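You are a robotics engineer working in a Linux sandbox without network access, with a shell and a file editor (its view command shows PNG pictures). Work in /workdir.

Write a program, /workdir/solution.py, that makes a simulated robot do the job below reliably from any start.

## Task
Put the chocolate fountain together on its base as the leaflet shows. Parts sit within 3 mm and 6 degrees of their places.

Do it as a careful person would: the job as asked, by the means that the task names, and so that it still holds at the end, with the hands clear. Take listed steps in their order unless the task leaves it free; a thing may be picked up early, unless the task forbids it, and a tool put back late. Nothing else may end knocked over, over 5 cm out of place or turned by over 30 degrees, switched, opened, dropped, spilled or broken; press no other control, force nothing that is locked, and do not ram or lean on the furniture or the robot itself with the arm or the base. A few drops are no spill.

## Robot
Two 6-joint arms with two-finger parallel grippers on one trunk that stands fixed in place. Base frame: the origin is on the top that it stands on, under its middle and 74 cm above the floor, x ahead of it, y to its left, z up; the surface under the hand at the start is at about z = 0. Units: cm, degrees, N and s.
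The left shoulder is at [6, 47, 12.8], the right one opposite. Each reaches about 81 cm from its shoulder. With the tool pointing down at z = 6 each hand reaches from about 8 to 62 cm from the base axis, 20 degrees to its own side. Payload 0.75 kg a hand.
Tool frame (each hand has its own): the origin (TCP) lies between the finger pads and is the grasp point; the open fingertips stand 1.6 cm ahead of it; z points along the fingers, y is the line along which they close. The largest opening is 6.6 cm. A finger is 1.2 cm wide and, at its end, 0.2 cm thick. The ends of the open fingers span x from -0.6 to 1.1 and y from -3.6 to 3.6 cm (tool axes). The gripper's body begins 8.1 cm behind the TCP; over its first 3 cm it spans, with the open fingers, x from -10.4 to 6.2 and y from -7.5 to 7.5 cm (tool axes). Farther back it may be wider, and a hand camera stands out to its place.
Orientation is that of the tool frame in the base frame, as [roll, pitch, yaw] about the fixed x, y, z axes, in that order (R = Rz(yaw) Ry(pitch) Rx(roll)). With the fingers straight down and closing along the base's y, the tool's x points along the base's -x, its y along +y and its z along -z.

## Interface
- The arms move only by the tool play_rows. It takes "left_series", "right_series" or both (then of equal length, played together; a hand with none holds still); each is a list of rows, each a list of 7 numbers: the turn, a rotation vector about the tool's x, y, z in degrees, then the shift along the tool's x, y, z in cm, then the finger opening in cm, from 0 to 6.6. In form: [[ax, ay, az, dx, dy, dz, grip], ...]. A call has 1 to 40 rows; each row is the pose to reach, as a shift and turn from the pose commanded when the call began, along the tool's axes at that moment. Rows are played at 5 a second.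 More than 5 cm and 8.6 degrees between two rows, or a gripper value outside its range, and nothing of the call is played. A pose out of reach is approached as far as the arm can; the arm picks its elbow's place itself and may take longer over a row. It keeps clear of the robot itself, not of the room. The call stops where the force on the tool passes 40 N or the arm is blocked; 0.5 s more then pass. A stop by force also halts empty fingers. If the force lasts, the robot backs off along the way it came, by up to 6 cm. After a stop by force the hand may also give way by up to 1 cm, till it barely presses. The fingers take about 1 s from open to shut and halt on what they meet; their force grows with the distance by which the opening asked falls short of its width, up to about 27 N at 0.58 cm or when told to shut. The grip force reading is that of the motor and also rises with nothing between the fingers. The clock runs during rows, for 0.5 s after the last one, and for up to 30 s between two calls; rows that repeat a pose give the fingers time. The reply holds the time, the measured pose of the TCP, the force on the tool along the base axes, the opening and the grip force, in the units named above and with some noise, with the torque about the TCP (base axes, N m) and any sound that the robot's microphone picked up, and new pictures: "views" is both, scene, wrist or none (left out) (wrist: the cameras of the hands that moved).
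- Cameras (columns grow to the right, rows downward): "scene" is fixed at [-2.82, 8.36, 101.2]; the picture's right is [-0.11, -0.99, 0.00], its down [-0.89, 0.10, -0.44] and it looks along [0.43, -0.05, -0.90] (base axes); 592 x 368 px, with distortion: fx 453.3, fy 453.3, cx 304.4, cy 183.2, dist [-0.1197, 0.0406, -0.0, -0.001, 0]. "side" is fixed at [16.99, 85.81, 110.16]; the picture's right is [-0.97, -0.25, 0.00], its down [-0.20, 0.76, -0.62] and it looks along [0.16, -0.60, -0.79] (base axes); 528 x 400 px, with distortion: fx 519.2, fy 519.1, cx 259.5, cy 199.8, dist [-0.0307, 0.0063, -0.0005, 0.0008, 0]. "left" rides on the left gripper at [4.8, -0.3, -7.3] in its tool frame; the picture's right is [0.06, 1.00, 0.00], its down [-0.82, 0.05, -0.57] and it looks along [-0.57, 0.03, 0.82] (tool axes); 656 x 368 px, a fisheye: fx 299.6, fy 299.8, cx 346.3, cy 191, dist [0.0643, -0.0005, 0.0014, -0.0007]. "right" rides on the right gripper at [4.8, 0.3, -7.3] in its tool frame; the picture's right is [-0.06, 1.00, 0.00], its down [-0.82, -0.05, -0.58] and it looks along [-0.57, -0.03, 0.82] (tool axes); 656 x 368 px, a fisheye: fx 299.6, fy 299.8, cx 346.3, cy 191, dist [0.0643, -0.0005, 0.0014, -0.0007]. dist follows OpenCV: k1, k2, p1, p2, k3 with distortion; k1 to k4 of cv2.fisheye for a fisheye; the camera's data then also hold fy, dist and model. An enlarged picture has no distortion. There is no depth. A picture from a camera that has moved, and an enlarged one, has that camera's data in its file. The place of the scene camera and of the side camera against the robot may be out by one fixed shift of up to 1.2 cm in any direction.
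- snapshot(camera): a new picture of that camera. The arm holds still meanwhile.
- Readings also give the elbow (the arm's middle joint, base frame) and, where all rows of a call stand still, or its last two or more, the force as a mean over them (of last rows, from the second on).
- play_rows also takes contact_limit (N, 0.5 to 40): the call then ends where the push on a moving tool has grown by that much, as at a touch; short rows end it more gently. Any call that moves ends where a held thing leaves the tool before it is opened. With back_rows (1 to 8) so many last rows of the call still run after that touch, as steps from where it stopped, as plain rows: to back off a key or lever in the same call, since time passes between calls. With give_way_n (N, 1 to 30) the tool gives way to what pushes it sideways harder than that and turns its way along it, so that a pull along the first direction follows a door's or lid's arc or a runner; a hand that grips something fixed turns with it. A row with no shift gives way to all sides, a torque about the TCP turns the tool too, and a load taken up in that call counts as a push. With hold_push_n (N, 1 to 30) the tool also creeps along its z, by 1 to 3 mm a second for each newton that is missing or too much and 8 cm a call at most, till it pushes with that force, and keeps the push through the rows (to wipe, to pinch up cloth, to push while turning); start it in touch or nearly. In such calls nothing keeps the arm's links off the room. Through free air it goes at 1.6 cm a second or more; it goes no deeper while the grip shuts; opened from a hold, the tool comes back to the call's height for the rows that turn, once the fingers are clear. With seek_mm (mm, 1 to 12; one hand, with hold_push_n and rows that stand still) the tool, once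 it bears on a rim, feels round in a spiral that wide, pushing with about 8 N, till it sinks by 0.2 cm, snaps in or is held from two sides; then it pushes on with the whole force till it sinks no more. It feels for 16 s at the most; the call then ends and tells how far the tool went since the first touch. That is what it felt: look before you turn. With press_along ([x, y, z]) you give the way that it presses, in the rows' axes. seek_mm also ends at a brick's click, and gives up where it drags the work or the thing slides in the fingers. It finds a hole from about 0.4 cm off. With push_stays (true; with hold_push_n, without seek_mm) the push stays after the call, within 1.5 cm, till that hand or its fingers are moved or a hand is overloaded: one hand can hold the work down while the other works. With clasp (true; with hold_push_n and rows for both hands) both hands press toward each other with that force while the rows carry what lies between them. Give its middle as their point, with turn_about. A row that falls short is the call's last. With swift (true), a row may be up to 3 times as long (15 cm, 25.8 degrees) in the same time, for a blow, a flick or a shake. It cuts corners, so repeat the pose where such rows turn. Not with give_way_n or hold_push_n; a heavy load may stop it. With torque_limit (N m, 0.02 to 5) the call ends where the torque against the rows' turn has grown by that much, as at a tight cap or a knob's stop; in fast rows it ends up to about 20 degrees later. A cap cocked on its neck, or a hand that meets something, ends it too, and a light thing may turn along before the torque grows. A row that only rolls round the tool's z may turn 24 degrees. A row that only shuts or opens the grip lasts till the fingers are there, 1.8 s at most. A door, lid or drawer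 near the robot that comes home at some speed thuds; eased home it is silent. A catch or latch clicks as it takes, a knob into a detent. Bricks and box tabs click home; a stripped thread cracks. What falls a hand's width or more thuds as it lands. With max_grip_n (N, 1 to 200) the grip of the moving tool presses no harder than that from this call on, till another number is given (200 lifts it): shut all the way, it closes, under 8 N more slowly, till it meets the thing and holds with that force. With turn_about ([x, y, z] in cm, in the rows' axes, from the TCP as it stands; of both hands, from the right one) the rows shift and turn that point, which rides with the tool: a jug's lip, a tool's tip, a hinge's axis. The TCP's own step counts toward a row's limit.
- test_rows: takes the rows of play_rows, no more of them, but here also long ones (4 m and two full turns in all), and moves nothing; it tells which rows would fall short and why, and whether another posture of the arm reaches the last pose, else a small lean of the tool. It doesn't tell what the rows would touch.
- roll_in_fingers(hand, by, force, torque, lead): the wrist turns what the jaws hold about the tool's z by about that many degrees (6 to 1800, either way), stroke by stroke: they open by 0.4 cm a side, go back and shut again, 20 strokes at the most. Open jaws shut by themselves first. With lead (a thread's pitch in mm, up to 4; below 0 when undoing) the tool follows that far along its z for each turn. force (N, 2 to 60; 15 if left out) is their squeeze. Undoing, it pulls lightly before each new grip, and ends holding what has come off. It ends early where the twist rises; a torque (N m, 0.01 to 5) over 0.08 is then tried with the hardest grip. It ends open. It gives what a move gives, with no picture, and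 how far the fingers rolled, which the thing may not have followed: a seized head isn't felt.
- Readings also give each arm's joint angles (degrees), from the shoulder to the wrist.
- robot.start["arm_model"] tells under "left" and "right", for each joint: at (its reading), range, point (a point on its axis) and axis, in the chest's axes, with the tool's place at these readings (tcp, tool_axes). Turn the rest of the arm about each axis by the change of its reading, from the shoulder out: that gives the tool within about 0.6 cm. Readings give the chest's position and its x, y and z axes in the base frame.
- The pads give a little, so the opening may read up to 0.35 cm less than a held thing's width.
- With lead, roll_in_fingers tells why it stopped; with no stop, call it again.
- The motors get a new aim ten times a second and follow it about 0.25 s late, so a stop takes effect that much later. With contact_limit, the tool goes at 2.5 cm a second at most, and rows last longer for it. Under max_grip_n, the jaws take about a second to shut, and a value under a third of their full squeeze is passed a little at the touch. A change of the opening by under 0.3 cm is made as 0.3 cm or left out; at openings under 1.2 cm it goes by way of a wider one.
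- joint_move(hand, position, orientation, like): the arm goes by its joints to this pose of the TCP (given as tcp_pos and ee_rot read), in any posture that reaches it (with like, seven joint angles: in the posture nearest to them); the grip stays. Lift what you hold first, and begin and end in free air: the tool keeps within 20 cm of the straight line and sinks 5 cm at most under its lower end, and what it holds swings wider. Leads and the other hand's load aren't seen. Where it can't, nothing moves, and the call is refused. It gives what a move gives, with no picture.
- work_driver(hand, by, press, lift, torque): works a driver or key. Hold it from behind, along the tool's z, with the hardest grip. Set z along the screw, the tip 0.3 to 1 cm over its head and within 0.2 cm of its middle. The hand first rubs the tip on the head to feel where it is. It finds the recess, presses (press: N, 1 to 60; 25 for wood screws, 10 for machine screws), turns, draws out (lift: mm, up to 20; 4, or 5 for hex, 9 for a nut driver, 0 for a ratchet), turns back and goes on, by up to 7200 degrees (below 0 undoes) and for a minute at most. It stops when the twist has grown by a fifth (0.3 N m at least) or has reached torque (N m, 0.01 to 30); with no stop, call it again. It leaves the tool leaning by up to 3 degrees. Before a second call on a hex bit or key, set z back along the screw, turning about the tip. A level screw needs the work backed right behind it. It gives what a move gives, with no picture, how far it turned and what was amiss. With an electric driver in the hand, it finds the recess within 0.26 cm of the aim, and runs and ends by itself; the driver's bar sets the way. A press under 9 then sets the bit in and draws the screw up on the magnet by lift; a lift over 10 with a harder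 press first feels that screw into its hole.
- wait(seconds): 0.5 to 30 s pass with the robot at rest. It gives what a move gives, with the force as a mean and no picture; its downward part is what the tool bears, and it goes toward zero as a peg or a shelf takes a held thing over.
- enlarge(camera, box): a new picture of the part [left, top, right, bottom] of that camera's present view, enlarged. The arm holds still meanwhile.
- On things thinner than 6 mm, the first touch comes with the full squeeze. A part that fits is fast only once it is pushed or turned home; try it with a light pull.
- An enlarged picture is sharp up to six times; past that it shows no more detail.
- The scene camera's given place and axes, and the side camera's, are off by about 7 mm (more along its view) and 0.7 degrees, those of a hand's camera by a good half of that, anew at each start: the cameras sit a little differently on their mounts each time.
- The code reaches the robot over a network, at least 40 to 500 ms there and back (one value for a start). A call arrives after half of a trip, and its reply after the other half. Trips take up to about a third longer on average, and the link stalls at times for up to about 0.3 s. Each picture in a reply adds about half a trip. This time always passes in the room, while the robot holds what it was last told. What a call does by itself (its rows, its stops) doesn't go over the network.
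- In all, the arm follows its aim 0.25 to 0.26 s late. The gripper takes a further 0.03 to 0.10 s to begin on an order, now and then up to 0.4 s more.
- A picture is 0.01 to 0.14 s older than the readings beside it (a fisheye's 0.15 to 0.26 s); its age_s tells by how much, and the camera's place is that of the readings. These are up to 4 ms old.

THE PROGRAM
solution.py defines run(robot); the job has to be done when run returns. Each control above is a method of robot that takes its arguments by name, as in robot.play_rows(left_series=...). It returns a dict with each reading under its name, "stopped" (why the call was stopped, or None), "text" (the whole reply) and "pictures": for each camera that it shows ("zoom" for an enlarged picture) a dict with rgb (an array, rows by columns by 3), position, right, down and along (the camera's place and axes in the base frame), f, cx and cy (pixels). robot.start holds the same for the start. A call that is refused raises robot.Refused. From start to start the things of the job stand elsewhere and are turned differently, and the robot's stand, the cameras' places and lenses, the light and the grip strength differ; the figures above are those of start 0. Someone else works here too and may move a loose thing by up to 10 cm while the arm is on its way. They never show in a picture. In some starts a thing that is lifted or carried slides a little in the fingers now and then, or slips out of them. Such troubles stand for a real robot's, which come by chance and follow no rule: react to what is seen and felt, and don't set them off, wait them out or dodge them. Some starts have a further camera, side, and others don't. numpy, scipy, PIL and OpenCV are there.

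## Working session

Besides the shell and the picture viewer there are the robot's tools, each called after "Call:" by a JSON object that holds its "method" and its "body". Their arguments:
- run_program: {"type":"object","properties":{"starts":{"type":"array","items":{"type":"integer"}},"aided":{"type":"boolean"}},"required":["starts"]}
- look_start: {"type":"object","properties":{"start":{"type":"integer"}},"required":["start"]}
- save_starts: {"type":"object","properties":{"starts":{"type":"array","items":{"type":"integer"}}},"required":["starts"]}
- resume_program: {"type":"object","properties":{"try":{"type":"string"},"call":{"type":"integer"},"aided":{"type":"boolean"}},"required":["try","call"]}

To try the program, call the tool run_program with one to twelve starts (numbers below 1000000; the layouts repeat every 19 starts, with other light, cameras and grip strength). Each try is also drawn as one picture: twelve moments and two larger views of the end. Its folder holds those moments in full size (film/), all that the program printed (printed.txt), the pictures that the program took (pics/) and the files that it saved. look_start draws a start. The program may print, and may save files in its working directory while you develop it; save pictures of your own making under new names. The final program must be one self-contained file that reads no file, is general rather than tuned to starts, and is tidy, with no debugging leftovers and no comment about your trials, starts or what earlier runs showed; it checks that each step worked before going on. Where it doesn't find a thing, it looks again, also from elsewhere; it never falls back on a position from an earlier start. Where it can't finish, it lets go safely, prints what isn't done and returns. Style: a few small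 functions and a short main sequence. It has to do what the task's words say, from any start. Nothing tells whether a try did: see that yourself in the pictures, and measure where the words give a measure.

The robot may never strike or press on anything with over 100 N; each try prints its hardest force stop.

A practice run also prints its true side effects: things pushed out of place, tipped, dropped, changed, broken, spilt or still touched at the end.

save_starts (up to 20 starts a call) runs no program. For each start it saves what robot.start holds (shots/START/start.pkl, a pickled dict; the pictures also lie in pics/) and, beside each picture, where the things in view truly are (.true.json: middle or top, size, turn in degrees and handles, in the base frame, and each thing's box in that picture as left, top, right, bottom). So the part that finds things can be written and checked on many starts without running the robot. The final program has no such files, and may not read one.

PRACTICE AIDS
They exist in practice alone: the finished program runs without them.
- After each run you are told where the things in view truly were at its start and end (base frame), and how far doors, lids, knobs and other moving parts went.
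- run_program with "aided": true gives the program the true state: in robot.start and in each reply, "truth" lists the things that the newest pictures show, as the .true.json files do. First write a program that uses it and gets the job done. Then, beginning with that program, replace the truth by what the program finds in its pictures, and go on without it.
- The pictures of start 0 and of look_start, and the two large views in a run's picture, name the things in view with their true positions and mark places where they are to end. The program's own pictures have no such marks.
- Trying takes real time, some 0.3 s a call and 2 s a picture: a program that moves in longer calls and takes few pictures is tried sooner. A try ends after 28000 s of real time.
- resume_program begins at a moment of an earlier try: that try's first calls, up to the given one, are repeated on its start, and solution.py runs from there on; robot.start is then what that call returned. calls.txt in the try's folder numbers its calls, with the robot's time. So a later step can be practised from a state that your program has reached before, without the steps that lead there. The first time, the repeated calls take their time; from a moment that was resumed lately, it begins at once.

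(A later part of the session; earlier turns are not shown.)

```bash
cd /workdir; cat src/s3_rig.py src/s4_paths.py
```

```text
# ---------------------------------------------------------------- the robot and what it knows

class Trouble(Exception):
    """A step did not work."""


class Rig:
    """The robot with a Kalman filter over its errors and the things' poses, in blocks of six numbers."""
    JOINTS = np.diag(np.array([1.2, 0.5, 0.7, 2.5, 2.0, 3.0]) ** 2)
    PLAY = np.diag(np.array([0.08, 0.1, 0.1, 0.25, 0.25, 0.25]) ** 2)
    FRICTION = np.array([0.15, 0.77, 0.34, 0.13, 0.13, 0.13])  # how far a moving joint trails its command

    def __init__(self, robot):
        self.robot, self.now = robot, dict(robot.start)
        self.arms = {hand: Arm(robot.start, hand) for hand in HANDS}
        self.grip = dict.fromkeys(HANDS, OPEN)
        self.lead = {hand: np.zeros(6) for hand in HANDS}  # each joint's command less its reading
        self.mounts = {hand: np.linalg.inv(self.read(hand)) for hand in HANDS}
        spreads = dict.fromkeys(SHAPES, np.zeros((6, 6)))
        for camera in robot.start["pictures"]:
            spreads[camera + " camera"] = doubt(0.33, 0.3) if camera in HANDS else doubt(0.8, 0.6)
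        for hand in HANDS:
            spreads[hand], spreads[hand + " play"] = self.JOINTS, self.PLAY
        self.at = {name: slice(6 * i, 6 * i + 6) for i, name in enumerate(spreads)}
        self.x, self.P = np.zeros(6 * len(spreads)), block_diag(*spreads.values())
        self.parent, self.anchor = {}, {}
        self.fast = set(HANDS)  # what can't shift on its parent
        self.fixed = [camera for camera in ("scene", "side") if camera in robot.start["pictures"]]
        self.counter = 100.0  # where the counter behind the table begins
        self.posts = [(pose(0), 6.0, 100.0)] + [(pose(arm.shoulder * [1, 1, 0]), 8.0, 20.0) for arm in self.arms.values()]
        self.slid = np.zeros(3)  # how far the robot has moved the base
        self.lost = np.array([32.0, 0, 0])  # where a missing thing was last
        self.phantoms = []  # where things seemed to be from afar, but were not
        self.failed = []  # the tool's poses in grasps that did not work

    def call(self, name, **arguments):
        try:
            reply = getattr(self.robot, name)(**arguments)
        except self.robot.Refused as refusal:
            raise Trouble(f"the robot refused ({refusal})")
        self.now.update(reply)
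        return reply

    def read(self, hand):
        axes = Rotation.from_euler("xyz", self.now[hand + "_ee_rot"], degrees=True).as_matrix()
        return pose(self.now[hand + "_tcp_pos"], axes)

    def joints(self, hand, x):
        """An arm's joint angles as read, and their errors."""
        angles = np.array(self.now[hand + "_joint angles"])[self.arms[hand].used]
        return angles, x[self.at[hand]] + x[self.at[hand + " play"]]

    def gap(self, hand):
        return self.now[hand + "_finger_gap"]

    # -- beliefs

    def where(self, name, x=None):
        """The true pose of a hand's tool or of a thing."""
        x = self.x if x is None else x
        if name in HANDS:
            (angles, errors), arm = self.joints(name, x), self.arms[name]
            return arm.reach(angles + errors)[0] @ np.linalg.inv(arm.reach(angles)[0]) @ self.read(name)
        if name is None:
            return np.eye(4)
        return self.where(self.parent[name], x) @ nudged(self.anchor[name], x[self.at[name]])

    def frame(self, camera, x=None):
        """From true places to those in the camera's pictures."""
        x = self.x if x is None else x
        place = self.robot.start["pictures"][camera]["position"]
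        place = apply(self.mounts[camera], place) if camera in HANDS else place
        error = np.linalg.inv(nudged(pose(place), x[self.at[camera + " camera"]]) @ pose(-place))
        return self.read(camera) @ error @ np.linalg.inv(self.where(camera, x)) if camera in HANDS else error

    def put(self, name, parent, T, spread):
        """Believe anew that a thing is at T, riding on its parent (a hand, a thing or None)."""
        anchor, block = np.linalg.inv(self.where(parent)) @ T, self.at[name]
        self.parent[name], self.anchor[name] = parent, anchor
        self.x[block], self.P[block], self.P[:, block] = 0, 0, 0
        self.loosen(name, spread)

    def loosen(self, name, spread):
        """Allow that a thing has moved on its parent by the spread, which is given in base axes."""
        axes = np.kron(np.eye(2), self.where(self.parent[name])[:3, :3])
        self.P[self.at[name], self.at[name]] += axes.T @ spread @ axes

    def forget(self, name):
        self.lost = self.where(name)[:3, 3]
        del self.parent[name]

    def holder(self, name):
        return self.parent.get(name) if self.parent.get(name) in HANDS else None

    def held(self, hand):
        return [name for name, parent in self.parent.items() if parent == hand]

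    def solids(self, but=()):
        """The shape and true pose of each thing that is known, of the fingers and of the counter."""
        shapes = {**{name: SHAPES[name] for name in self.parent}, **{hand: fingers(self.gap(hand)) for hand in HANDS}}
        solids = {name: (shape, self.where(name)) for name, shape in shapes.items() if name not in but}
        return dict(solids, counter=(SLAB, pose([self.counter, 0, 0])))

    def expect(self, camera, name):
        """Where a thing should be in the camera's pictures, and how that follows the filter's numbers."""
        T = self.frame(camera) @ self.where(name)
        used, H = [camera + " camera", camera, name], np.zeros((6, len(self.x)))
        while self.parent.get(used[-1]):
            used.append(self.parent[used[-1]])
        for block in {self.at[n].start for n in used + [f"{n} play" for n in used] if n in self.at}:
            for i in range(block, block + 6):
                x = self.x + 0.01 * (np.arange(len(self.x)) == i)
                H[:, i] = offset(self.frame(camera, x) @ self.where(name, x), T) / 0.01
        return T, H

    def jolt(self, name):
        """How far a thing may have been shifted unnoticed, as a covariance."""
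        T, parent = self.where(name), self.parent[name]
        screw = np.kron(np.eye(2), T[:3, :3]) @ SCREW * 0.4 * (name == "auger")
        spin = doubt(0, [0, 0, {"pin": 26, "auger": 15}.get(name, 0)], axes=T[:3, :3]) + np.outer(screw, screw)
        if parent in HANDS:
            tool = self.where(parent)
            return spin + doubt([0.7, 0.3, 0.7], [3, 8, 3], apply(tool, PAD) - T[:3, 3], tool[:3, :3])
        if parent is None:
            return spin + doubt([1.2, 1.2, 0.3 * (name != "base")], [4 * (name != "base")] * 2 + [0])
        return spin + doubt([0.15, 0.15, 0.8], [4, 4, 0]) * (name != "pin")

    def see(self, camera, picture, name, least=0.0):
        """Fit a thing in a picture and, if it is there or only jolted (with the least score), learn from that."""
        T, H = self.expect(camera, name)
        frame = self.frame(camera)
        solids = {n: (shape, frame @ S) for n, (shape, S) in self.solids().items()}
        shape, others = solids.pop(name)[0], list(solids.values())
        ray = apply(T, shape.corners.mean(0)) - picture["position"]
        noise = doubt(0.015, [0.25, 0.25, 1.0], axes=T[:3, :3]) + block_diag(np.outer(ray, ray) * 0.006 ** 2, np.zeros((3, 3)))
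        spread = H @ self.P @ H.T + noise
        found = recognise(picture, shape, T, spread, others)
        fits = evidence(found) > 1.2 and found.score > least and surprise(found.T, T, spread) < 30
        if name not in self.fast and not (fits and found.score > 0.68):
            moved = recognise(picture, shape, T, spread + self.jolt(name), others)
            better = evidence(moved) > evidence(found) + 1 and moved.score > found.score + 0.05
            if evidence(moved) > 2.3 and moved.score > least and moved.count > 0.6 * found.count and (better or not fits):
                self.loosen(name, self.jolt(name))
                found, fits, spread = moved, True, H @ self.P @ H.T + noise
        if fits:
            self.learn(H, spread, offset(found.T, T), found.information)
        return fits

    def learn(self, H, spread, step, information):
        gain = self.P @ H.T
        self.x += gain @ np.linalg.solve(spread, step)
        self.P -= gain @ np.linalg.solve(np.eye(6) + information @ spread, information) @ gain.T
        self.P = (self.P + self.P.T) / 2
        for name in self.parent:
            self.anchor[name], self.x[self.at[name]] = nudged(self.anchor[name], self.x[self.at[name]]), 0

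    # -- pictures

    def picture(self, camera, points, margin=0.0):
        """An enlarged picture of these true places, or None if they are out of view."""
        points = np.vstack([points + way for way in np.r_[np.eye(3), -np.eye(3)] * margin])
        wide, frame = self.robot.start["pictures"][camera], self.frame(camera)
        if camera in HANDS:
            frame = np.linalg.inv(self.read(camera) @ self.mounts[camera]) @ frame
        size = np.array(wide["rgb"].shape[1::-1])
        pixels = project(wide, apply(frame, points))
        low, high = np.clip(pixels.min(0), 0, size), np.clip(pixels.max(0), 0, size)
        if (high - low).min() < 3:
            return None
        half = np.maximum(high - low, size / 6) / 2
        box = np.r_[np.maximum((low + high) / 2 - half, 0), np.minimum((low + high) / 2 + half, size)]
        return self.call("enlarge", camera=camera, box=box.round().astype(int).tolist())["pictures"]["zoom"]

    def look(self, camera, names, points=None, least=0.0):
        """Look at the points, or else at the first of the things; tells which of the things are there."""
        H = self.expect(camera, names[0])[1]
        margin = 0.8 + 2.5 * np.sqrt(np.diag(H @ self.P @ H.T)[:3].mean())
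        points = apply(self.where(names[0]), SHAPES[names[0]].corners) if points is None else points
        picture = self.picture(camera, points, margin)
        return [name for name in names if picture is not None and self.see(camera, picture, name, least)]

    # -- moves

    def play(self, hand, steps, **options):
        """Play steps of the tool, in its own axes; tells why they were stopped, if so."""
        before = self.joints(hand, self.x)[0]
        rows = [[*map(float, step[3:]), *map(float, step[:3]), self.grip[hand]] for step in steps]
        reply = self.call("play_rows", **{hand + "_series": rows}, **options)
        stopped = reply["stopped"] or "out of reach" * ("out of reach" in reply["text"])
        moved = self.joints(hand, self.x)[0] - before
        sliding = 0.7 * np.minimum(abs(moved) / 0.3, 1)
        self.lead[hand] = (1 - sliding) * (self.lead[hand] - moved) + sliding * np.sign(moved) * self.FRICTION
        if stopped or options or abs(moved).max() > 8:
            self.lead[hand] = self.FRICTION * np.clip(moved / 2, -1, 1) * (not stopped)
        kept, block = np.exp(-0.01 - abs(moved) / 15), self.at[hand + " play"]
        self.x[block] *= kept
        self.P[block] *= kept[:, None]
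        self.P[:, block] *= kept
        self.P[block, block] += self.PLAY * (1 - kept ** 2)
        if stopped and "left the tool" in stopped:
            for name in self.held(hand):
                self.forget(name)
            raise Trouble("it slipped out of the fingers")
        return stopped

    def move(self, hand, goal, speed=3.0, relax=False):
        """Take the tool straight to a true pose, at about speed cm a row; relax drops any push it had."""
        arm, (angles, errors) = self.arms[hand], self.joints(hand, self.x)
        joints = angles + errors
        start = arm.reach(joints)[0]
        aim = start @ np.linalg.inv(self.where(hand)) @ goal
        for T in along(start, aim, 1 + int(abs(offset(aim, start)).max() / 8)):
            joints = arm.solve(T, joints)
        way, lead = joints - errors - angles, self.lead[hand] * (not relax)
        extra = np.clip(way / 0.15, -1, 1) * np.maximum(self.FRICTION - np.sign(way) * lead, 0) + lead - self.lead[hand]
        end = arm.reach(angles + way + extra)[0] @ np.linalg.inv(arm.reach(joints)[0]) @ aim
        step = offset(np.linalg.inv(arm.reach(angles)[0]) @ end, np.eye(4))
        count = int(np.clip(np.ceil(max(np.linalg.norm(step[:3]) / speed, np.linalg.norm(step[3:]) / 5)), 1, 39))
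        u = np.r_[1:count + 1, count] / count
        self.lead[hand] = self.lead[hand] + way + extra
        before = self.read(hand)
        if self.play(hand, np.outer(u - 0.04 * np.sin(2 * np.pi * u), step)):
            back = offset(np.linalg.inv(self.read(hand)) @ before, np.eye(4))
            self.play(hand, np.outer(np.arange(1, 6) / 5, back / max(1, *abs(back[:3]) / 4, *abs(back[3:]) / 15)))
            raise Trouble("the arm met something or came to its limit")

    def settle(self, hand, goal, near=0.08, tries=5):
        """Correct the tool's pose till it is near the goal, since the arm trails its command."""
        for _ in range(tries):
            miss = offset(goal, self.where(hand))
            if np.linalg.norm(miss[:3]) < near and np.linalg.norm(miss[3:]) < 0.8:
                break
            self.move(hand, goal, speed=1.0)

    def set_grip(self, hand, opening):
        self.grip[hand] = opening
        self.play(hand, np.zeros((2, 6)))


# ---------------------------------------------------------------- ways through the room

BOARD = 1.0  # the height of the parts board's top


def other(hand):
    return HANDS[hand == "left"]


def fountain(rig):
    return [name for name, parent in rig.parent.items() if "base" in (name, parent)]


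def backed(T, distance):
    return T @ pose(-UP * distance)


def drums(rig, but):
    """The pose, radius and height of a drum round each post and each known thing."""
    return rig.posts + [(rig.where(name), *SHAPES[name].corners.max(0)[[0, 2]]) for name in rig.parent if name not in but]


def hand_balls(opening):
    """Balls (x, y, z, radius) that fill a hand, in the tool frame."""
    on_finger = HAND_BALLS[:, 2:3] > -7
    return HAND_BALLS + on_finger * np.sign(HAND_BALLS) * [0, (opening - OPEN) / 2, 0, 0]


class Room:
    """What an arm has to keep clear of: the table, the counter behind it, the things and the robot itself."""

    def __init__(self, rig, hand, but=(), opening=None, others=None):
        self.arm, self.balls = rig.arms[hand], hand_balls(opening or rig.gap(hand))
        for name in set(rig.held(hand)) - set(but):
            corners = apply(np.linalg.inv(rig.where(hand)) @ rig.where(name), SHAPES[name].corners)
            self.balls = np.r_[self.balls, np.c_[corners, np.zeros(len(corners))]]
        self.drums = [(np.linalg.inv(T), *size) for T, *size in drums(rig, [*but, *rig.held(hand)])]
        self.counter, others = rig.counter, [rig.where(other(hand))] if others is None else others
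        self.others = self.filled(rig.arms[other(hand)], HAND_BALLS, others)

    @staticmethod
    def filled(arm, balls, poses):
        return np.vstack([np.zeros((0, 4))] + [np.r_[np.c_[apply(T, balls[:, :3]), balls[:, 3]], arm.links(T)] for T in poses])

    def crowding(self, poses, margin=2.5):
        """How near the arm comes to anything at these poses: 0 if clear by the margin, over 1 if it touches."""
        balls = self.filled(self.arm, self.balls, poses)
        points, sizes = balls[:, :3], balls[:, 3]
        above = points[:, 2] - sizes - BOARD
        gaps = [np.where(sizes > 1, above * margin, above + 0.7 * margin),
                self.counter + np.interp(points[:, 2], (7, 10, 16, 56), (1.2, 0, 0, 20)) - points[:, 0] - sizes,
                (cdist(points, self.others[:, :3]) - self.others[:, 3] - margin).min(1, initial=99) - sizes]
        for back, radius, height in self.drums:
            x, y, z = apply(back, points).T
            outside = np.array([np.hypot(x, y) - radius, np.maximum(z - height, -z)])
            gaps.append(np.linalg.norm(np.maximum(outside, 0), axis=0) + np.minimum(outside.max(0), 0) - sizes)
        return np.sum(np.maximum(1 - np.min(gaps, 1) / margin, 0) ** 2)


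def raised(arm, T, height):
    """T lifted to this height, and drawn in as far as the arm needs to reach that."""
    if height <= T[2, 3]:
        return T
    T = shifted(T, UP * (height - T[2, 3]))
    way = arm.posture(T)[0]
    return shifted(T, -unit(way * [1, 1, 0]) * 1.2 * max(np.linalg.norm(way) - 57.5, 0))


def travel(rig, hand, goal, speed=3.0):
    """Go to a pose by the lowest way that is clear."""
    room, arm, start = Room(rig, hand), rig.arms[hand], rig.where(hand)

    def legs(route):
        return [(a, b) for a, b in zip([start, *route], route) if abs(offset(b, a)).max() > 0.3]

    def cost(route):
        poses = [T for a, b in legs(route) for T in along(a, b, 1 + int(abs(offset(b, a)).max() / 3))] or [goal]
        detour = sum(np.linalg.norm(offset(b, a)[:3]) for a, b in legs(route)) + 3 * max(T[2, 3] for T in poses)
        return 4 * room.crowding(poses, 3.0) + max(map(arm.strain, poses)) + 0.005 * detour

    exits = [start, backed(start, 7)][:1 + (room.crowding([start]) > 0.1)]
    routes = [[out, raised(arm, out, low), raised(arm, goal, high), goal] for out in exits for low in range(0, 43, 3) for high in {0, low}]
    for _, stop in legs(min(routes, key=cost)):
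        rig.move(hand, stop, speed)


def park(rig, hand):
    """Take a hand out of the way and out of the cameras' view."""
    side = np.sign(rig.arms[hand].shoulder[1])
    goal = pose(rig.arms[hand].shoulder + [20, 10 * side, 15], turn(UP * 27 * side) @ leaning(0))
    if abs(offset(goal, rig.where(hand))).max() > 5:
        travel(rig, hand, goal, 3.8)


def watch(rig, hand, focus, bearing, lean=28, distance=27, others=None):
    """Bring a hand's camera to a free view of the focus, looking along the bearing if it can."""
    room, solids = Room(rig, hand, others=others), list(rig.solids(but=(*HANDS, *fountain(rig))).values())
    eye = apply(rig.mounts[hand], rig.robot.start["pictures"][hand]["position"])

    def viewpoint(change):
        axes = turn(UP * (bearing + change[0])) @ leaning(lean + change[1])
        return pose(focus - axes @ (eye + (distance + change[2]) * (turn([0, -24, 0]) @ UP)), axes)

    def cost(change):
        T = viewpoint(change)
        blocked = hidden(focus + rings([(2.5, -1), (2.5, 1)], 4), apply(T, eye), solids).mean()
        return 4 * room.crowding([T], 4.0) + 2 * rig.arms[hand].strain(T) + 3 * blocked + np.abs(change) @ [0.008, 0.02, 0.04]

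    travel(rig, hand, viewpoint(min(product(range(-180, 180, 15), (-10, 0, 10), (0, 4, 8, 13)), key=cost)), 3.8)
```

```bash
cd /workdir; cat src/s5_search.py; sed -n 1,230p src/s6_job.py
```

```text
# ---------------------------------------------------------------- finding things

SPOTS = np.array(list(product((12, 32, 52), range(-50, 51, 20), [0.0])))  # the middles of the table's patches
# From the most to the least striking thing: the tilts at which it can rest, the usual one first.
TILTS = {"base": (0,), "large": (0, 180), "medium": (0, 180), "small": (0, 180), "tube": (0, 180, 6, 93),
         "crown": (0, 180, 18, 70), "auger": (0, 90), "guide": (0, 180, 28, 90)}


def resting(name, tilts):
    """Poses in which a thing rests on the board, with its middle over the origin."""
    poses = []
    for tilt in tilts:
        for yaw in range(0, 360, 360 if tilt % 180 == 0 else 45 if tilt < 45 else 15):
            axes = turn(UP * yaw) @ turn([0, tilt, 0])
            corners = SHAPES[name].corners @ axes.T
            poses.append(pose(UP * BOARD - [*corners.mean(0)[:2], corners[:, 2].min()], axes))
    return poses


def rest_doubt(name, T):
    """How far from a resting pose a thing may be: it can stand on the board's edge or beside it."""
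    if name == "base":
        return doubt([1, 1, 0.1], [0.2, 0.2, 0.01])
    radius, _, height = SHAPES[name].corners.max(0)
    tilt, middle = min(20 / radius, 50 / height), T[:3, :3] @ UP * height / 2
    return doubt([1, 1, 0.5], tilt, middle) + doubt(0, [0, 0, 60 * (name == "auger")], axes=T[:3, :3])


def plausible(rig, name, T, camera):
    """Whether a thing could be at T: before the counter, clear of the known things, and no phantom."""
    middle = apply(T, SHAPES[name].corners.mean(0))
    for known in rig.parent:
        x, y, z = apply(np.linalg.inv(rig.where(known)), middle)
        radius, _, height = SHAPES[known].corners.max(0)
        if np.hypot(x, y) < radius + 0.5 and -1 < z < height + 8:
            return False
    phantom = camera in rig.fixed and any(np.linalg.norm(middle - place) < 2 for place in rig.phantoms)
    return middle[0] < rig.counter + 1 and not phantom


def best_match(rig, name, camera, views, poses, slack):
    """The fit and the resting pose that match best in any view; each view is a spot and its picture."""
    shape, frame, found = SHAPES[name], rig.frame(camera), []
    others = [(shape, frame @ S) for shape, S in rig.solids().values()]
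    for spot, picture in views:
        picture = reduced(picture, spot, 36)
        count = int(np.ceil(8 * slack / np.linalg.norm(spot - picture["position"])))
        cells = np.array(list(product(*[(np.arange(count) * 2 + 1) / count - 1] * 2, [0]))) * slack + spot
        trials = [frame @ shifted(T, cell) for T in poses for cell in cells]
        grid = max(slack / 30, 0.12)
        found += [(*peak, picture) for peak in peaks(picture, shape, trials, frame[:3, :2].T, slack / count, grid, others[-1:])]
    found = [f for f in sorted(found, key=lambda f: -f[0])[:200] if plausible(rig, name, np.linalg.inv(frame) @ f[1], camera)]
    fits = [(fit(picture, shape, T, T, rest_doubt(name, T) + doubt(0.8, 0.5), others), np.linalg.inv(frame) @ T)
            for _, T, picture in found[:12]]
    return max(fits, key=lambda f: evidence(f[0]), default=(Fit(None, None, 0, 0), None))


def find(rig, name, camera, views):
    """Seek a thing in the views, then make sure of it and of how it rests in a closer picture."""
    for tilts in dict.fromkeys([TILTS[name][:2], TILTS[name]]):
        found, T = best_match(rig, name, camera, views, resting(name, tilts), 10.5)
        if found.score < 0.36:
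            continue
        rough = np.linalg.inv(rig.frame(camera)) @ found.T
        corners = apply(rough, SHAPES[name].corners)
        spot, picture = corners.mean(0) * [1, 1, 0], rig.picture(camera, corners, 2.5)
        poses = resting(name, TILTS[name]) + [shifted(rough, -spot)] * (camera in HANDS and name != "base")
        found, T = best_match(rig, name, camera, [(spot, picture)] * bool(picture), poses, 2.5)
        if found.score > 0.5:
            rig.put(name, None, T, rest_doubt(name, T))
            if rig.see(camera, picture, name):
                return True
            rig.forget(name)
    return False


def search(rig, cameras, spots):
    """Seek the missing things with these cameras, on the table's patches round the spots."""
    for camera in cameras:
        missing = [name for name in TILTS if name not in rig.parent]
        if missing:
            views = [(spot, rig.picture(camera, spot + rings([(14, 0), (14, 10)], 4, np.pi / 4), 3)) for spot in spots]
            for name in missing:
                find(rig, name, camera, [view for view in views if view[1]])


def seek_on_fountain(rig, name):
    """Seek a lost part on the fountain's axis, on its seat or caught at a gate."""
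    part, onto = PARTS[name], rig.where(PARTS[name].onto)
    hand, focus = HANDS[int(onto[1, 3] < 0)], apply(onto, UP * (part.seat + 2))
    watch(rig, hand, focus, heading(focus - rig.arms[hand].shoulder))
    for height in (part.seat, *part.gates):
        rig.put(name, "base", onto @ pose(UP * height), doubt([0.1, 0.1, 0.3], [3, 3, 60 * (name == "auger")]))
        if rig.look(hand, [name], least=0.52):
            return
    rig.forget(name)


def seek(rig, name):
    """Seek what is missing from afar; if the part or the base still is, go closer with the hands' cameras."""
    spots = sorted(SPOTS, key=lambda spot: np.linalg.norm(spot - rig.lost))
    search(rig, rig.fixed, spots)
    if name not in rig.parent and "pin" in rig.parent:
        seek_on_fountain(rig, name)
    for spot in spots:
        if {"base", name} <= set(rig.parent):
            return
        hand = HANDS[int(spot[1] < 0)]
        with suppress(Trouble):
            park(rig, other(hand))
            watch(rig, hand, spot, heading(spot - rig.arms[hand].shoulder), 0, 38)
            search(rig, [hand], [spot])
    rig.phantoms.clear()
    raise Trouble("it can't be found")


# ---------------------------------------------------------------- choosing a grasp

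BEARINGS = range(0, 360, 15)
RIM_OPENING = 2.6


def grip(name, lean):
    return PARTS[name].grips[abs(lean) > 120]


def grasp(name, bearing, lean):
    """The tool's pose on a part, in the part's frame."""
    axes = turn(UP * bearing) @ leaning(lean)
    return pose(UP * grip(name, lean)[0] - axes @ PAD, axes)


def opening(name):
    return min(PARTS[name].grips[0][1] + 2.2, OPEN)


def on_axis(rig, name):
    """A part's pose on the thing that it goes onto."""
    return np.linalg.inv(rig.where(PARTS[name].onto)) @ rig.where(name)


def threaded(rig, name):
    x, y, z = on_axis(rig, name)[:3, 3]
    return bool(np.hypot(x, y) < 1.0 and z < PARTS[name].over - 1)


def seated(rig, name):
    T = on_axis(rig, name)
    return threaded(rig, name) and abs(T[2, 3] - PARTS[name].seat) < 0.3 and between(T[:3, 2], UP) < 6


def reaching_cost(rig, room, G):
    """How hard it is to get the tool to G and away again; poses like those that have failed count as hard."""
    poses = [G, backed(G, 5), backed(G, 10), shifted(G, UP * 3)]
    failed = sum(3 * np.exp(-surprise(G, F, doubt(4, 25))) for F in rig.failed)
    return sum(map(room.arm.strain, poses)) / 2 + 3 * room.crowding(poses) + 2 * G[2, 1] ** 2 + failed


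def placing_cost(rig, room, name, hold):
    poses = [rig.where(PARTS[name].onto) @ pose(UP * height) @ hold for height in (PARTS[name].over, PARTS[name].seat)]
    return sum(map(room.arm.strain, poses)) + 2 * room.crowding([*poses, backed(poses[1], 7)])


def placing_costs(rig, name):
    """The cost of putting a part on the fountain, by hand and lean."""
    rooms = {hand: Room(rig, hand, [name, *fountain(rig)], others=[]) for hand in HANDS}
    return {(hand, lean): 0.01 * lean + min(placing_cost(rig, room, name, grasp(name, b, lean)) for b in BEARINGS)
            for hand, room in rooms.items() for lean in range(PARTS[name].lean, 76, 5)}


def grasps(rig, name, T, onward):
    """The grasps on a part at T, as (cost, hand, lean, bearing), given the onward cost by hand and lean."""
    but = [name] + fountain(rig) * threaded(rig, name)
    rooms = {hand: Room(rig, hand, but, opening(name), others=[]) for hand in HANDS}
    level, found = 0.55 if abs(T[2, 2]) > 0.7 else 0.14, []
    for (hand, lean), bearing in product(onward, BEARINGS):
        G = T @ grasp(name, bearing, lean)
        if G[2, 2] < -0.2 and abs(G[2, 1]) < level:
            found.append((onward[hand, lean] + reaching_cost(rig, rooms[hand], G), hand, lean, bearing))
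    return found or [(np.inf, "left", 0, 0)]


def rests(rig, name):
    """Poses on the board in which a part could be set down, each with the cost of going on from there."""
    tilts = [tilt for tilt in TILTS[name] if 60 < tilt < 100 or tilt == 0 and name != "auger"]
    spots = [rig.where("base")[:3, 3] * [1, 1, 0] + [-3, y, 0] for y in (-31, -25, -19, 19, 25, 31)]
    poses, onward = [shifted(T, spot) for T in resting(name, tilts)[::3] for spot in spots], placing_costs(rig, name)
    return [(min(grasps(rig, name, T, onward))[0] + 2 * (T[2, 2] < 0.9), T) for T in poses]


def plan_grasp(rig, name):
    """The easiest grasp, if need be by way of setting the part down and taking it anew."""
    T = rig.where(name)
    plans = grasps(rig, name, T, placing_costs(rig, name))
    if min(plans)[0] > 3.5:
        widest, onward = 60 + 60 * len(PARTS[name].grips), {}
        for cost, rest in sorted(rests(rig, name), key=lambda rest: rest[0])[:22]:
            choices = dict.fromkeys(product(HANDS, range(-widest, widest, 10)), cost + 1.5)
            for total, hand, lean, _ in grasps(rig, name, rest, choices):
                onward[hand, lean] = min(total, onward.get((hand, lean), np.inf))
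        plans += grasps(rig, name, T, onward)
    return min(plans)


# ---------------------------------------------------------------- moving the base

def check_base(rig, *cameras):
    """Make sure where the base stands, since it may have been moved."""
    if not any(rig.look(camera, ["base"]) for camera in (*cameras, *rig.fixed)):
        rig.loosen("base", doubt([5, 5, 0], 0))
        any(rig.look(camera, ["base"]) for camera in rig.fixed)
        raise Trouble("the base is not where it was")


def slide_base(rig, shift):
    """Draw the base along the board by the bowl's rim."""
    def on_rim(spin):
        axes = turn(UP * heading(-shift)) @ leaning(25) @ turn(UP * spin)
        return pose(rig.where("base")[:3, 3] + 8.2 * unit(shift) + 7.1 * UP - axes @ PAD, axes)

    def cost(choice):
        room, G = Room(rig, choice[0], fountain(rig), RIM_OPENING, others=[]), on_rim(choice[1])
        return reaching_cost(rig, room, G) + reaching_cost(rig, room, shifted(G, shift))

    hand, spin = min(product(HANDS, (90, -90)), key=cost)
    park(rig, other(hand))
    rig.grip[hand] = RIM_OPENING
    travel(rig, hand, backed(on_rim(spin), 9))
    for distance in (4, 0):
        check_base(rig, hand)
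        rig.settle(hand, backed(on_rim(spin), distance), near=0.2)
    rig.set_grip(hand, 0.0)
    start = rig.where(hand)
    if rig.gap(hand) > 0.2:
        with suppress(Trouble):
            rig.move(hand, shifted(start, shift), speed=0.4)
    moved = offset(rig.where(hand), start)[:3] * [1, 1, 0]
    rig.slid += moved
    rig.anchor["base"] = shifted(rig.anchor["base"], moved)
    rig.loosen("base", doubt([0.8, 0.8, 0], 0))
    let_go(rig, hand, RIM_OPENING)
    check_base(rig, hand)


def make_room(rig, name):
    """Slide the base away from a part that it bars, if there is a free way; tells whether it did."""
    base, part = rig.where("base")[:3, 3], rig.where(name)[:3, 3]
    shifts = [np.array([0, y, 0]) - rig.slid for y in (-14, -10, 10, 14)]
    shifts = [shift for shift in shifts if np.linalg.norm(base + shift - part) > np.linalg.norm(base - part) + 2
              and all(np.linalg.norm(base + u * shift - T[:3, 3]) > 7.5 + radius
                      for T, radius, _ in drums(rig, fountain(rig)) for u in (0.3, 0.6, 1))]
    if not shifts or np.linalg.norm(base - part) > 20:
        return False
    slide_base(rig, max(shifts, key=lambda shift: np.linalg.norm(base + shift - part)))
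    return True


# ---------------------------------------------------------------- picking up and setting down

def confirm(rig, hand, name):
    """Look at a part with a hand's camera, a second time more widely."""
    if not rig.look(hand, [name]):
        rig.loosen(name, 4 * rig.jolt(name))
        if not rig.look(hand, [name]):
            raise Trouble("it is not where it should be")


def approach(rig, hand, name, hold):
    """Bring the open fingers round a part, looking on the way; tells whether it stayed as planned for."""
    planned = rig.where(name)
    park(rig, other(hand))
    rig.grip[hand] = opening(name)
    travel(rig, hand, backed(planned @ hold, 10))
    for distance in (7.5, 4, 0.8):
        if not rig.look(hand, [name]):
            rig.phantoms.append(apply(planned, SHAPES[name].corners.mean(0)))
            rig.forget(name)
            rig.move(hand, backed(rig.where(hand), 9 - distance), speed=1.5)
            raise Trouble("it is not where it was seen")
        if surprise(rig.where(name), planned, doubt(1.8, 15)) > 1:
            return False
        rig.move(hand, backed(rig.where(name) @ hold, distance), speed=1.2)
    rig.settle(hand, rig.where(name) @ hold, near=0.12, tries=8)
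    return True


def pick(rig, name):
    """Take a part and lift it a little."""
    for _ in range(5):
        cost, hand, lean, bearing = plan_grasp(rig, name)
        if cost > 7 and make_room(rig, name):
            continue
        if cost > 12:
            raise Trouble("no hand can get at it")
        rig.failed.append(rig.where(name) @ grasp(name, bearing, lean))
        if approach(rig, hand, name, grasp(name, bearing, lean)):
            break
        rig.failed.pop()
    else:
        raise Trouble("it does not stay where it is")
    rig.set_grip(hand, 0.0)
    if not -0.45 < rig.gap(hand) - grip(name, lean)[1] < 0.15:
        raise Trouble("the fingers did not close on it properly")
    rig.failed.pop()
    rig.phantoms.clear()
    rig.put(name, hand, rig.where(name), np.zeros((6, 6)))
    rig.loosen(name, 0.06 * rig.jolt(name))
    if not threaded(rig, name):
        rig.move(hand, shifted(rig.where(hand), UP * 3), speed=0.6, relax=True)
    confirm(rig, hand, name)


def lower(rig, hand, goal, done, step):
    """Go down in steps, each to goal(step), till done() or till something bears the load; tells whether done."""
    behind = 0.0
    while not done():
        before = rig.where(hand)[2, 3]
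        rig.move(hand, goal(step), speed=step)
        behind = max(0.9 * behind + step - (before - rig.where(hand)[2, 3]), 0.0)
        if behind > 0.45 + 0.6 * step or rig.now[hand + "_wrist_force"][2] > 14:
            return False
    return True


def let_go(rig, hand, opening):
    """Ease off any push, open the fingers and draw the hand back."""
    rig.move(hand, rig.where(hand), relax=True)
    rig.set_grip(hand, opening)
    rig.move(hand, backed(rig.where(hand), 9), speed=1.5)


def release(rig, hand, name, parent):
    rig.put(name, parent, rig.where(name), doubt(0.2, 2.0))
    let_go(rig, hand, opening(name))


def set_down(rig, name):
    """Put a held part on the board, where and how it can be taken well."""
    hand = rig.holder(name)
    park(rig, other(hand))
    room, now = Room(rig, hand, opening=opening(name)), rig.where(hand)
    hold = np.linalg.inv(rig.where(name)) @ now
    goals = [(cost, T @ spun(angle) @ hold) for cost, T in rests(rig, name) for angle in BEARINGS]
    _, goal = min(((cost + reaching_cost(rig, room, G) + 0.003 * swing(G, now), G) for cost, G in goals if G[2, 2] < 0),
```

```bash
cd /workdir; sed -n 230,445p src/s6_job.py; cat dev/debug.py; cat dev/lg.py; cat dev/t8.py
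```

```text
    _, goal = min(((cost + reaching_cost(rig, room, G) + 0.003 * swing(G, now), G) for cost, G in goals if G[2, 2] < 0),
                  key=lambda option: option[0], default=(0, now))
    rig.failed.append(goal)
    travel(rig, hand, shifted(goal, UP * 2), speed=2.0)
    rig.settle(hand, shifted(goal, UP * 1.2), near=0.2)
    lower(rig, hand, lambda down: shifted(goal, UP * (rig.where(hand)[2, 3] - goal[2, 3] - down)),
          lambda: rig.where(hand)[2, 3] < goal[2, 3] - 1.2 or rig.now[hand + "_wrist_force"][2] > 7, 0.3)
    rig.failed.pop()
    release(rig, hand, name, None)


# ---------------------------------------------------------------- putting on

class Placing:
    """A held part on its way down the fountain's axis."""

    def __init__(self, rig, name):
        hand = rig.holder(name)
        self.rig, self.hand, self.name, self.part = rig, hand, name, PARTS[name]
        room, onto = Room(rig, hand, fountain(rig) + [name], others=[]), rig.where(self.part.onto)

        def cost(angle):
            hold = spun(angle) @ self.hold()
            return placing_cost(rig, room, name, hold) + swing(onto @ hold, rig.where(hand)) * (0.05 if threaded(rig, name) else 0.002)

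        self.angle = min(range(0, 360, 90) if name == "auger" else BEARINGS, key=cost)
        lean = np.degrees(np.arctan2(-self.hold()[2, 0], -self.hold()[2, 2]))
        self.possible = cost(self.angle) < 6 and self.part.lean - 10 < lean < 85

    def hold(self):
        return np.linalg.inv(self.rig.where(self.name)) @ self.rig.where(self.hand)

    def height(self):
        return on_axis(self.rig, self.name)[2, 3]

    def goal(self, height):
        """The tool's pose that has the part on the axis at this height."""
        return self.rig.where(self.part.onto) @ pose(UP * height) @ spun(self.angle) @ self.hold()

    def look(self):
        """Look with both hands' cameras; tells how far that changed the belief about the part's foot."""
        rig, before = self.rig, on_axis(self.rig, self.name)
        rig.loosen(self.name, 0.01 * rig.jolt(self.name))
        points = apply(rig.where(self.name), rings([(max(SHAPES[self.name].corners[:, 0].max(), 3.0), z) for z in (-2, 4)]))
        names = list(dict.fromkeys([self.name, self.part.onto, "base"]))
        seen = rig.look(other(self.hand), names, points) + rig.look(self.hand, names, points)
        if self.name not in seen:
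            confirm(rig, self.hand, self.name)
        if not set(seen) - {self.name}:
            check_base(rig, other(self.hand))
        return np.linalg.norm(offset(on_axis(rig, self.name), before)[:3])

    def line_up(self, height):
        for _ in range(3):
            self.rig.settle(self.hand, self.goal(height), near=0.12, tries=3)
            if self.look() < 0.12:
                break

    def lower(self, height, step=0.3):
        return lower(self.rig, self.hand, lambda down: self.goal(self.height() - down), lambda: self.height() < height, step)

    def feel(self):
        """Let the part feel its way past the edge that it bears on."""
        self.rig.move(self.hand, self.rig.where(self.hand), relax=True)
        down = -self.rig.where(self.hand)[2, :3]
        self.rig.play(self.hand, np.zeros((2, 6)), hold_push_n=5, seek_mm=4, press_along=down.tolist())

    def pass_gate(self, gate):
        for _ in range(3):
            if self.height() < gate - 0.4:
                return
            self.lower(gate + 1.5, step=0.7)
            if self.height() > gate - 0.2:
                self.line_up(gate + 0.6)
            if not self.lower(gate - 0.5):
                self.feel()
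            self.look()
        if self.height() > gate - 0.4:
            raise Trouble("it does not go on")

    def seat(self):
        for _ in range(3):
            self.lower(self.part.seat + 0.8, step=0.6)
            self.lower(self.part.seat - 1)
            self.look()
            if self.height() < self.part.seat + 0.25:
                return
            self.feel()
        raise Trouble("it does not go home")


def place(rig, name):
    """Put a held part on the fountain, with the other hand's camera watching."""
    part, hand, placing = PARTS[name], rig.holder(name), Placing(rig, name)
    if not threaded(rig, name):
        travel(rig, hand, placing.goal(part.over), speed=2.0)
        rig.loosen(name, 0.06 * rig.jolt(name))
    check_base(rig, hand)
    focus = apply(rig.where(part.onto), UP * ((part.gates[0] + part.gates[-1]) / 2 + 0.5))
    watch(rig, other(hand), focus, heading(-rig.where(hand)[:3, 2]), others=[rig.where(hand), placing.goal(part.seat)])
    if not threaded(rig, name):
        placing.look()
        placing.line_up(part.over)
    for gate in part.gates:
        placing.pass_gate(gate)
    placing.seat()
    release(rig, hand, name, "base")
    if name not in rig.look(other(hand), [name, part.onto]) + rig.look(hand, [name, part.onto]):
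        rig.forget(name)
        raise Trouble("it is not to be seen on its seat")


# ---------------------------------------------------------------- the job

def calibrate(rig):
    """Learn the arms' errors from views of the base, how its square pin is turned and where the counter begins."""
    rig.put("pin", "base", rig.where("base") @ pose(UP * 5), doubt(0.01, [0.1, 0.1, 26]))
    rig.posts.append((pose(rig.where("auger")[:3, 3]), 0.5, 1.4))  # the peg that the auger stands on
    behind, scores = np.arange(10, 23, 0.3), []

    def match_ledge(camera):
        picture, frame = rig.call("snapshot", camera=camera)["pictures"][camera], rig.frame(camera)
        places = [rig.where("base")[:3, 3] + [x, 0, -BOARD] for x in behind]
        scores.append([scan(picture, LEDGE, frame @ pose(place), np.zeros((1, 3)), 0.6)[0] for place in places])

    rig.counter = rig.where("base")[0, 3] + 13
    for hand in HANDS:
        focus = apply(rig.where("base"), UP * 6)
        outward = heading(focus - rig.arms[hand].shoulder)
        for bearing, lean in ((1.65, 25), (0.35, 25), (1, 12)):
            watch(rig, hand, focus, outward * bearing, lean)
            rig.look(hand, ["base"])
            match_ledge(hand)
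        rig.look(hand, ["base", "pin"], focus + rings([(2.5, -1), (2.5, 0.5)]))
        park(rig, hand)
    match_ledge("scene")
    rig.counter = rig.where("base")[0, 3] + behind[np.argmax(np.sum(scores, 0))]


def take_stock(rig, name):
    """With the hands out of the way, check where the loose things are, and seek those that are not there."""
    for hand in HANDS:
        park(rig, hand)
    for thing in [thing for thing, parent in rig.parent.items() if parent is None]:
        rig.loosen(thing, 0.003 * rig.jolt(thing))
        if thing == "base":
            check_base(rig)
        elif not any(rig.look(camera, [thing]) for camera in rig.fixed):
            rig.forget(thing)
    seek(rig, name)
    if "pin" not in rig.parent:
        calibrate(rig)


def recover(rig, name, keep):
    """After a trouble, keep the part if that is wanted and it is still held well, else leave the hands empty."""
    hand = rig.holder(name)
    if hand and rig.gap(hand) > 0.4:
        if threaded(rig, name):
            rig.move(hand, shifted(rig.where(hand), UP * (PARTS[name].over - on_axis(rig, name)[2, 3])), 0.6, relax=True)
        if not (keep and rig.look(hand, [name])):
            set_down(rig, name)
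        return
    if hand:
        rig.forget(name)
    for hand in HANDS:
        if rig.grip[hand] == 0:
            let_go(rig, hand, opening(name))


def advance(rig, name):
    """Take the next steps with a part: find and take it, then put it on, or set it down for a better grasp."""
    if not rig.holder(name):
        take_stock(rig, name)
        if seated(rig, name):
            return
        pick(rig, name)
    if Placing(rig, name).possible:
        place(rig, name)
    else:
        set_down(rig, name)


def mount(rig, name):
    """Get one part onto its seat, starting over after a trouble; tells whether it is there."""
    for attempt in range(1, 13):
        try:
            advance(rig, name)
            if seated(rig, name):
                rig.fast.add(name)
                return True
        except Trouble as trouble:
            print(f"Trouble with the {name}: {trouble}.")
            with suppress(Trouble):
                recover(rig, name, keep=attempt % 3)
    return False


def run(robot):
    rig = Rig(robot)
    for hand in HANDS:
        rig.see(hand, dict(robot.start["pictures"][hand]), hand)
    left = list(PARTS)
    while left and mount(rig, left[0]):
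        left.pop(0)
    for _ in range(3):
        with suppress(Trouble):
            if np.linalg.norm(rig.slid) > 2:
                slide_base(rig, -rig.slid)
    for hand in HANDS:
        with suppress(Trouble):
            park(rig, hand)
    print("Not put on: " + ", ".join(left) if left else "The fountain is assembled.")


# ================================================================ development log
import pickle as _pk, time as _tm, traceback as _tb, inspect as _in
_NAMES={'base':'chocolate fountain base','auger':'fountain auger','tube':'fountain tube','large':'large fountain tier','medium':'medium fountain tier','small':'small fountain tier','guide':'auger guide','crown':'fountain crown'}
_LOG=[]; _TRUTH={}; _RIG=[]; _N=[0]; _PICS=[]
def _stack():
    f=_in.currentframe().f_back; out=[]
    while f is not None:
        n=f.f_code.co_name
        if n=='run' and out: break
        if not n.startswith(('_','<')) and n not in('call','play'): out.append(n)
        f=f.f_back
    return '/'.join(out[::-1])
def _state(rig):
    return {n:rig.where(n) for n in list(rig.parent)+list(HANDS)}
_call=Rig.call
def _call2(self,name,**kw):
    if not _RIG: _RIG.append(self)
    if _N[0]>2500: raise RuntimeError('too many calls')
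    r=_call(self,name,**kw); _N[0]+=1
    for t in r.get('truth') or []: _TRUTH[t['name']]=t
    e={k:v for k,v in self.now.items() if k not in('pictures','arm_model','truth')}
    e.update(kind='call',n=_N[0],call=name,args=kw,stack=_stack(),truth=r.get('truth'),state=_state(self),parent=dict(self.parent),cpu=_tm.process_time(),lead={h:v.copy() for h,v in self.lead.items()},x=self.x.copy())
    for k,p in (r.get('pictures') or {}).items(): _keep(p); e['pic']=p['_id']
    _LOG.append(e); return r
Rig.call=_call2
def _keep(p):
    if '_id' not in p:
        p['_id']=len(_PICS); q={k:v for k,v in p.items() if isinstance(k,str) and k not in('rgb','gradients','half')}; q['jpg']=cv2.imencode('.jpg',p['rgb'][...,::-1],[1,97,cv2.IMWRITE_JPEG_SAMPLING_FACTOR,cv2.IMWRITE_JPEG_SAMPLING_FACTOR_444])[1]; _PICS.append(q)
_see=Rig.see; _locate=recognise; _LAST=[]; _DEPTH=[0]
def recognise(picture,shape,T,spread,others=()):
    _DEPTH[0]+=1; f=_locate(picture,shape,T,spread,others); _DEPTH[0]-=1
    if not _DEPTH[0]: _LAST.append((T,spread,tuple(f)))
    return f
def _see2(self,camera,picture,name,*a,**k):
    _keep(picture); fr=self.frame(camera); solids={n:fr@S for n,S in _state(self).items()}; del _LAST[:]
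    lo=[]; self.loosen=lambda *a: (lo.append(1),Rig.loosen(self,*a))
    ok=_see(self,camera,picture,name,*a,**k); del self.loosen; u=_LAST[-1 if lo else 0]
    _LOG.append(dict(kind='see',n=_N[0],camera=camera,name=name,pic=picture['_id'],T=u[0],spread=u[1],fit=u[2],ok=ok,jolted=bool(lo),scores=[l[2][2] for l in _LAST],solids=solids,gaps={h:self.gap(h) for h in HANDS},stack=_stack(),state=_state(self),x=self.x.copy(),sd=np.sqrt(np.abs(np.diag(self.P)))))
    return ok
Rig.see=_see2
_bm=best_match
def best_match(rig,name,camera,views,poses,*a,**k):
    f,T=_bm(rig,name,camera,views,poses,*a,**k)
    _LOG.append(dict(kind='match',n=_N[0],camera=camera,name=name,views=[(v[0],v[1]['_id']) for v in views],poses=len(poses),fit=tuple(f),T=T,frame=rig.frame(camera),state=_state(rig)))
    return f,T
_print=print
def print(*a):
    _LOG.append(dict(kind='say',n=_N[0],text=' '.join(map(str,a)))); _print(_N[0],*a)
_run=run
def run(robot):
    for t in robot.start.get('truth') or []: _TRUTH[t['name']]=t
    try: _run(robot)
    except Exception: print(_tb.format_exc()[-700:])
    finally:
        _pk.dump(dict(start={k:v for k,v in robot.start.items() if k!='pictures'},cams={c:{k:v for k,v in p.items() if k!='rgb'} for c,p in robot.start['pictures'].items()},log=_LOG,pics=_PICS,at=_RIG[0].at if _RIG else None),open('log.pkl','wb'))
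        print('calls',_N[0],'pics',len(_PICS),'cpu',round(_tm.process_time()),'clock',_RIG[0].now['clock'] if _RIG else 0)
from v2 import *
class Log:
    def __init__(s,run):
        d=pickle.load(open(glob.glob('/workdir/runs/%s*/log.pkl'%run)[0] if not run.startswith('/') else run,'rb')); s.L=d['log']; s.P=d['pics']; s.at=d['at']; s.d=d
    def pic(s,i):
        p=dict(s.P[i]); p['rgb']=cv2.imdecode(p.pop('jpg'),1)[...,::-1].copy(); return p
    def shape(s,e,n): return fingers(e['gaps'][n]) if n in HANDS else SHAPES[n]
    def others(s,e): return [(s.shape(e,n),T) for n,T in e['solids'].items() if n!=e['name']]
    def tru(s,n,name):
        for e in s.L:
            if e['kind']=='call' and e['n']==n and name in NAMES: return truth(e,name)
    def sees(s,a=0,b=9999,name=None): return [e for e in s.L if e['kind']=='see' and a<=e['n']<=b and name in(None,e['name'])]
    def over(s,n,size=400,pred=False,crop=None):
        es=s.sees(n,n); p=s.pic(es[0]['pic']); im=p['rgb'][...,::-1].copy()
        for e,c in zip(es,((0,0,255),(0,255,0),(255,0,255),(0,255,255))):
            for q in visible_edges(p,s.shape(e,e['name']),e['T'] if pred else e['fit'][0],s.others(e),9)[0]: cv2.circle(im,(int(q[0]*8),int(q[1]*8)),11,c,-1,cv2.LINE_AA,3)
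        k=size/max(im.shape); return cv2.resize(im,None,fx=k,fy=k,interpolation=cv2.INTER_AREA)
    def line(s,e):
        f=lambda v,k=2:'['+' '.join('%.*f'%(k,x) for x in v)+']'
        if e['kind']=='see':
            T,inf,sc,cnt=e['fit']; o=offset(T,e['T']); t=s.tru(e['n'],e['name']); err=''
            if t: S=e['state'][e['name']]; err='err'+f(apply(S,UP*t['size'][2]/2)-t['centre'])+' tilt %.1f/%d'%(between(S[:3,2],UP),t['tilt'])
            return '%3d  see %-5s %-6s %s %.2f n%-4d m%-3.0f d%s%s %s'%(e['n'],e['camera'],e['name'],('JOLT' if e.get('jolted') else 'ok ' if e['ok'] else 'NO ')+''.join('(%.2f)'%v for v in e.get('scores',[]) if v!=sc),sc,cnt,o@np.linalg.solve(e['spread'],o),f(o[:3]),f(o[3:],1),err)
        if e['kind']=='say': return '%3d >>> %s'%(e['n'],e['text'])
        if e['kind']=='match': return '%3d  match %-5s %-6s v%d p%d %.2f n%d %s'%(e['n'],e['camera'],e['name'],len(e['views']),e['poses'],e['fit'][2],e['fit'][3],'' if e['T'] is None else f(e['fit'][0][:3,3],1)+' tilt %.0f'%between(e['fit'][0][:3,2],UP))
        if e['call']!='play_rows': return None
        h=[k for k in e['args'] if k.endswith('series')][0][:-7]; rows=e['args'][h+'_series']; S=e['state']; x=''
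        for n,p in e['parent'].items():
            if p==h and n in PARTS and PARTS[n].onto in S: R=np.linalg.inv(S[PARTS[n].onto])@S[n]; x='%s%s t%.1f'%(n[:3],f(R[:3,3]),between(R[:3,2],UP))
        cmd=S[h][:3,:3]@np.array(rows[-1][3:6])
        return '%3d %s %-22s r%-2d c%s p%s F%s g%.2f %s %s'%(e['n'],h[0].upper(),e['stack'][-22:],len(rows),f(cmd),f(S[h][:3,3]),f(e[h+'_wrist_force'],0),e[h+'_finger_gap'],x,(e['stopped'] or '')[:60])
    def show(s,a,b,kind=None):
        for e in s.L:
            if a<=e['n']<=b and (kind is None or e['kind'] in kind):
                l=s.line(e)
                if l: print(l)
if __name__=='__main__':
    g=Log(sys.argv[1])
    if sys.argv[2]=='pic': mont([g.over(abs(int(n)),int(sys.argv[4]),int(n)<0) for n in sys.argv[5:]],'/workdir/view/%s.png'%sys.argv[3],max(1300//int(sys.argv[4]),1),1,labels=sys.argv[5:])
    else: g.show(int(sys.argv[2]),int(sys.argv[3]),(sys.argv[4:] or [None])[0])
from lg import *
for run in sorted(glob.glob('/workdir/runs/%s*/log.pkl'%sys.argv[1])):
    g=Log(run); print(run.split('/')[-2]); want=None
    for e in g.L:
        if e['kind']=='say' and 'Trouble' in e['text']:
            nm=e['text'].split()[3][:-1]
            t=next((truth(c,nm) for c in g.L if c['kind']=='call' and c['n']>e['n']+3 and truth(c,nm)),None)
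            s='  %d %s'%(e['n'],e['text'][17:70]),t and (t['centre'],t['tilt'])
            if s[0][6:]!=want: print(*s)
            want=s[0][6:]
        if e['kind']=='call' and e['stack'].endswith('set_down/release/set_grip'): print('  %d set down'%e['n'])
        if e['kind']=='call' and e['stack'].endswith('feel'): print('  %d feel'%e['n'],[n for n,p in e['parent'].items() if p in HANDS])
        if e['kind']=='call' and e.get('stopped') and 'left the tool' not in e['stopped'] and e['call']=='play_rows': print('  %d %s %s'%(e['n'],e['stack'][-40:],e['stopped'][:80]))
```

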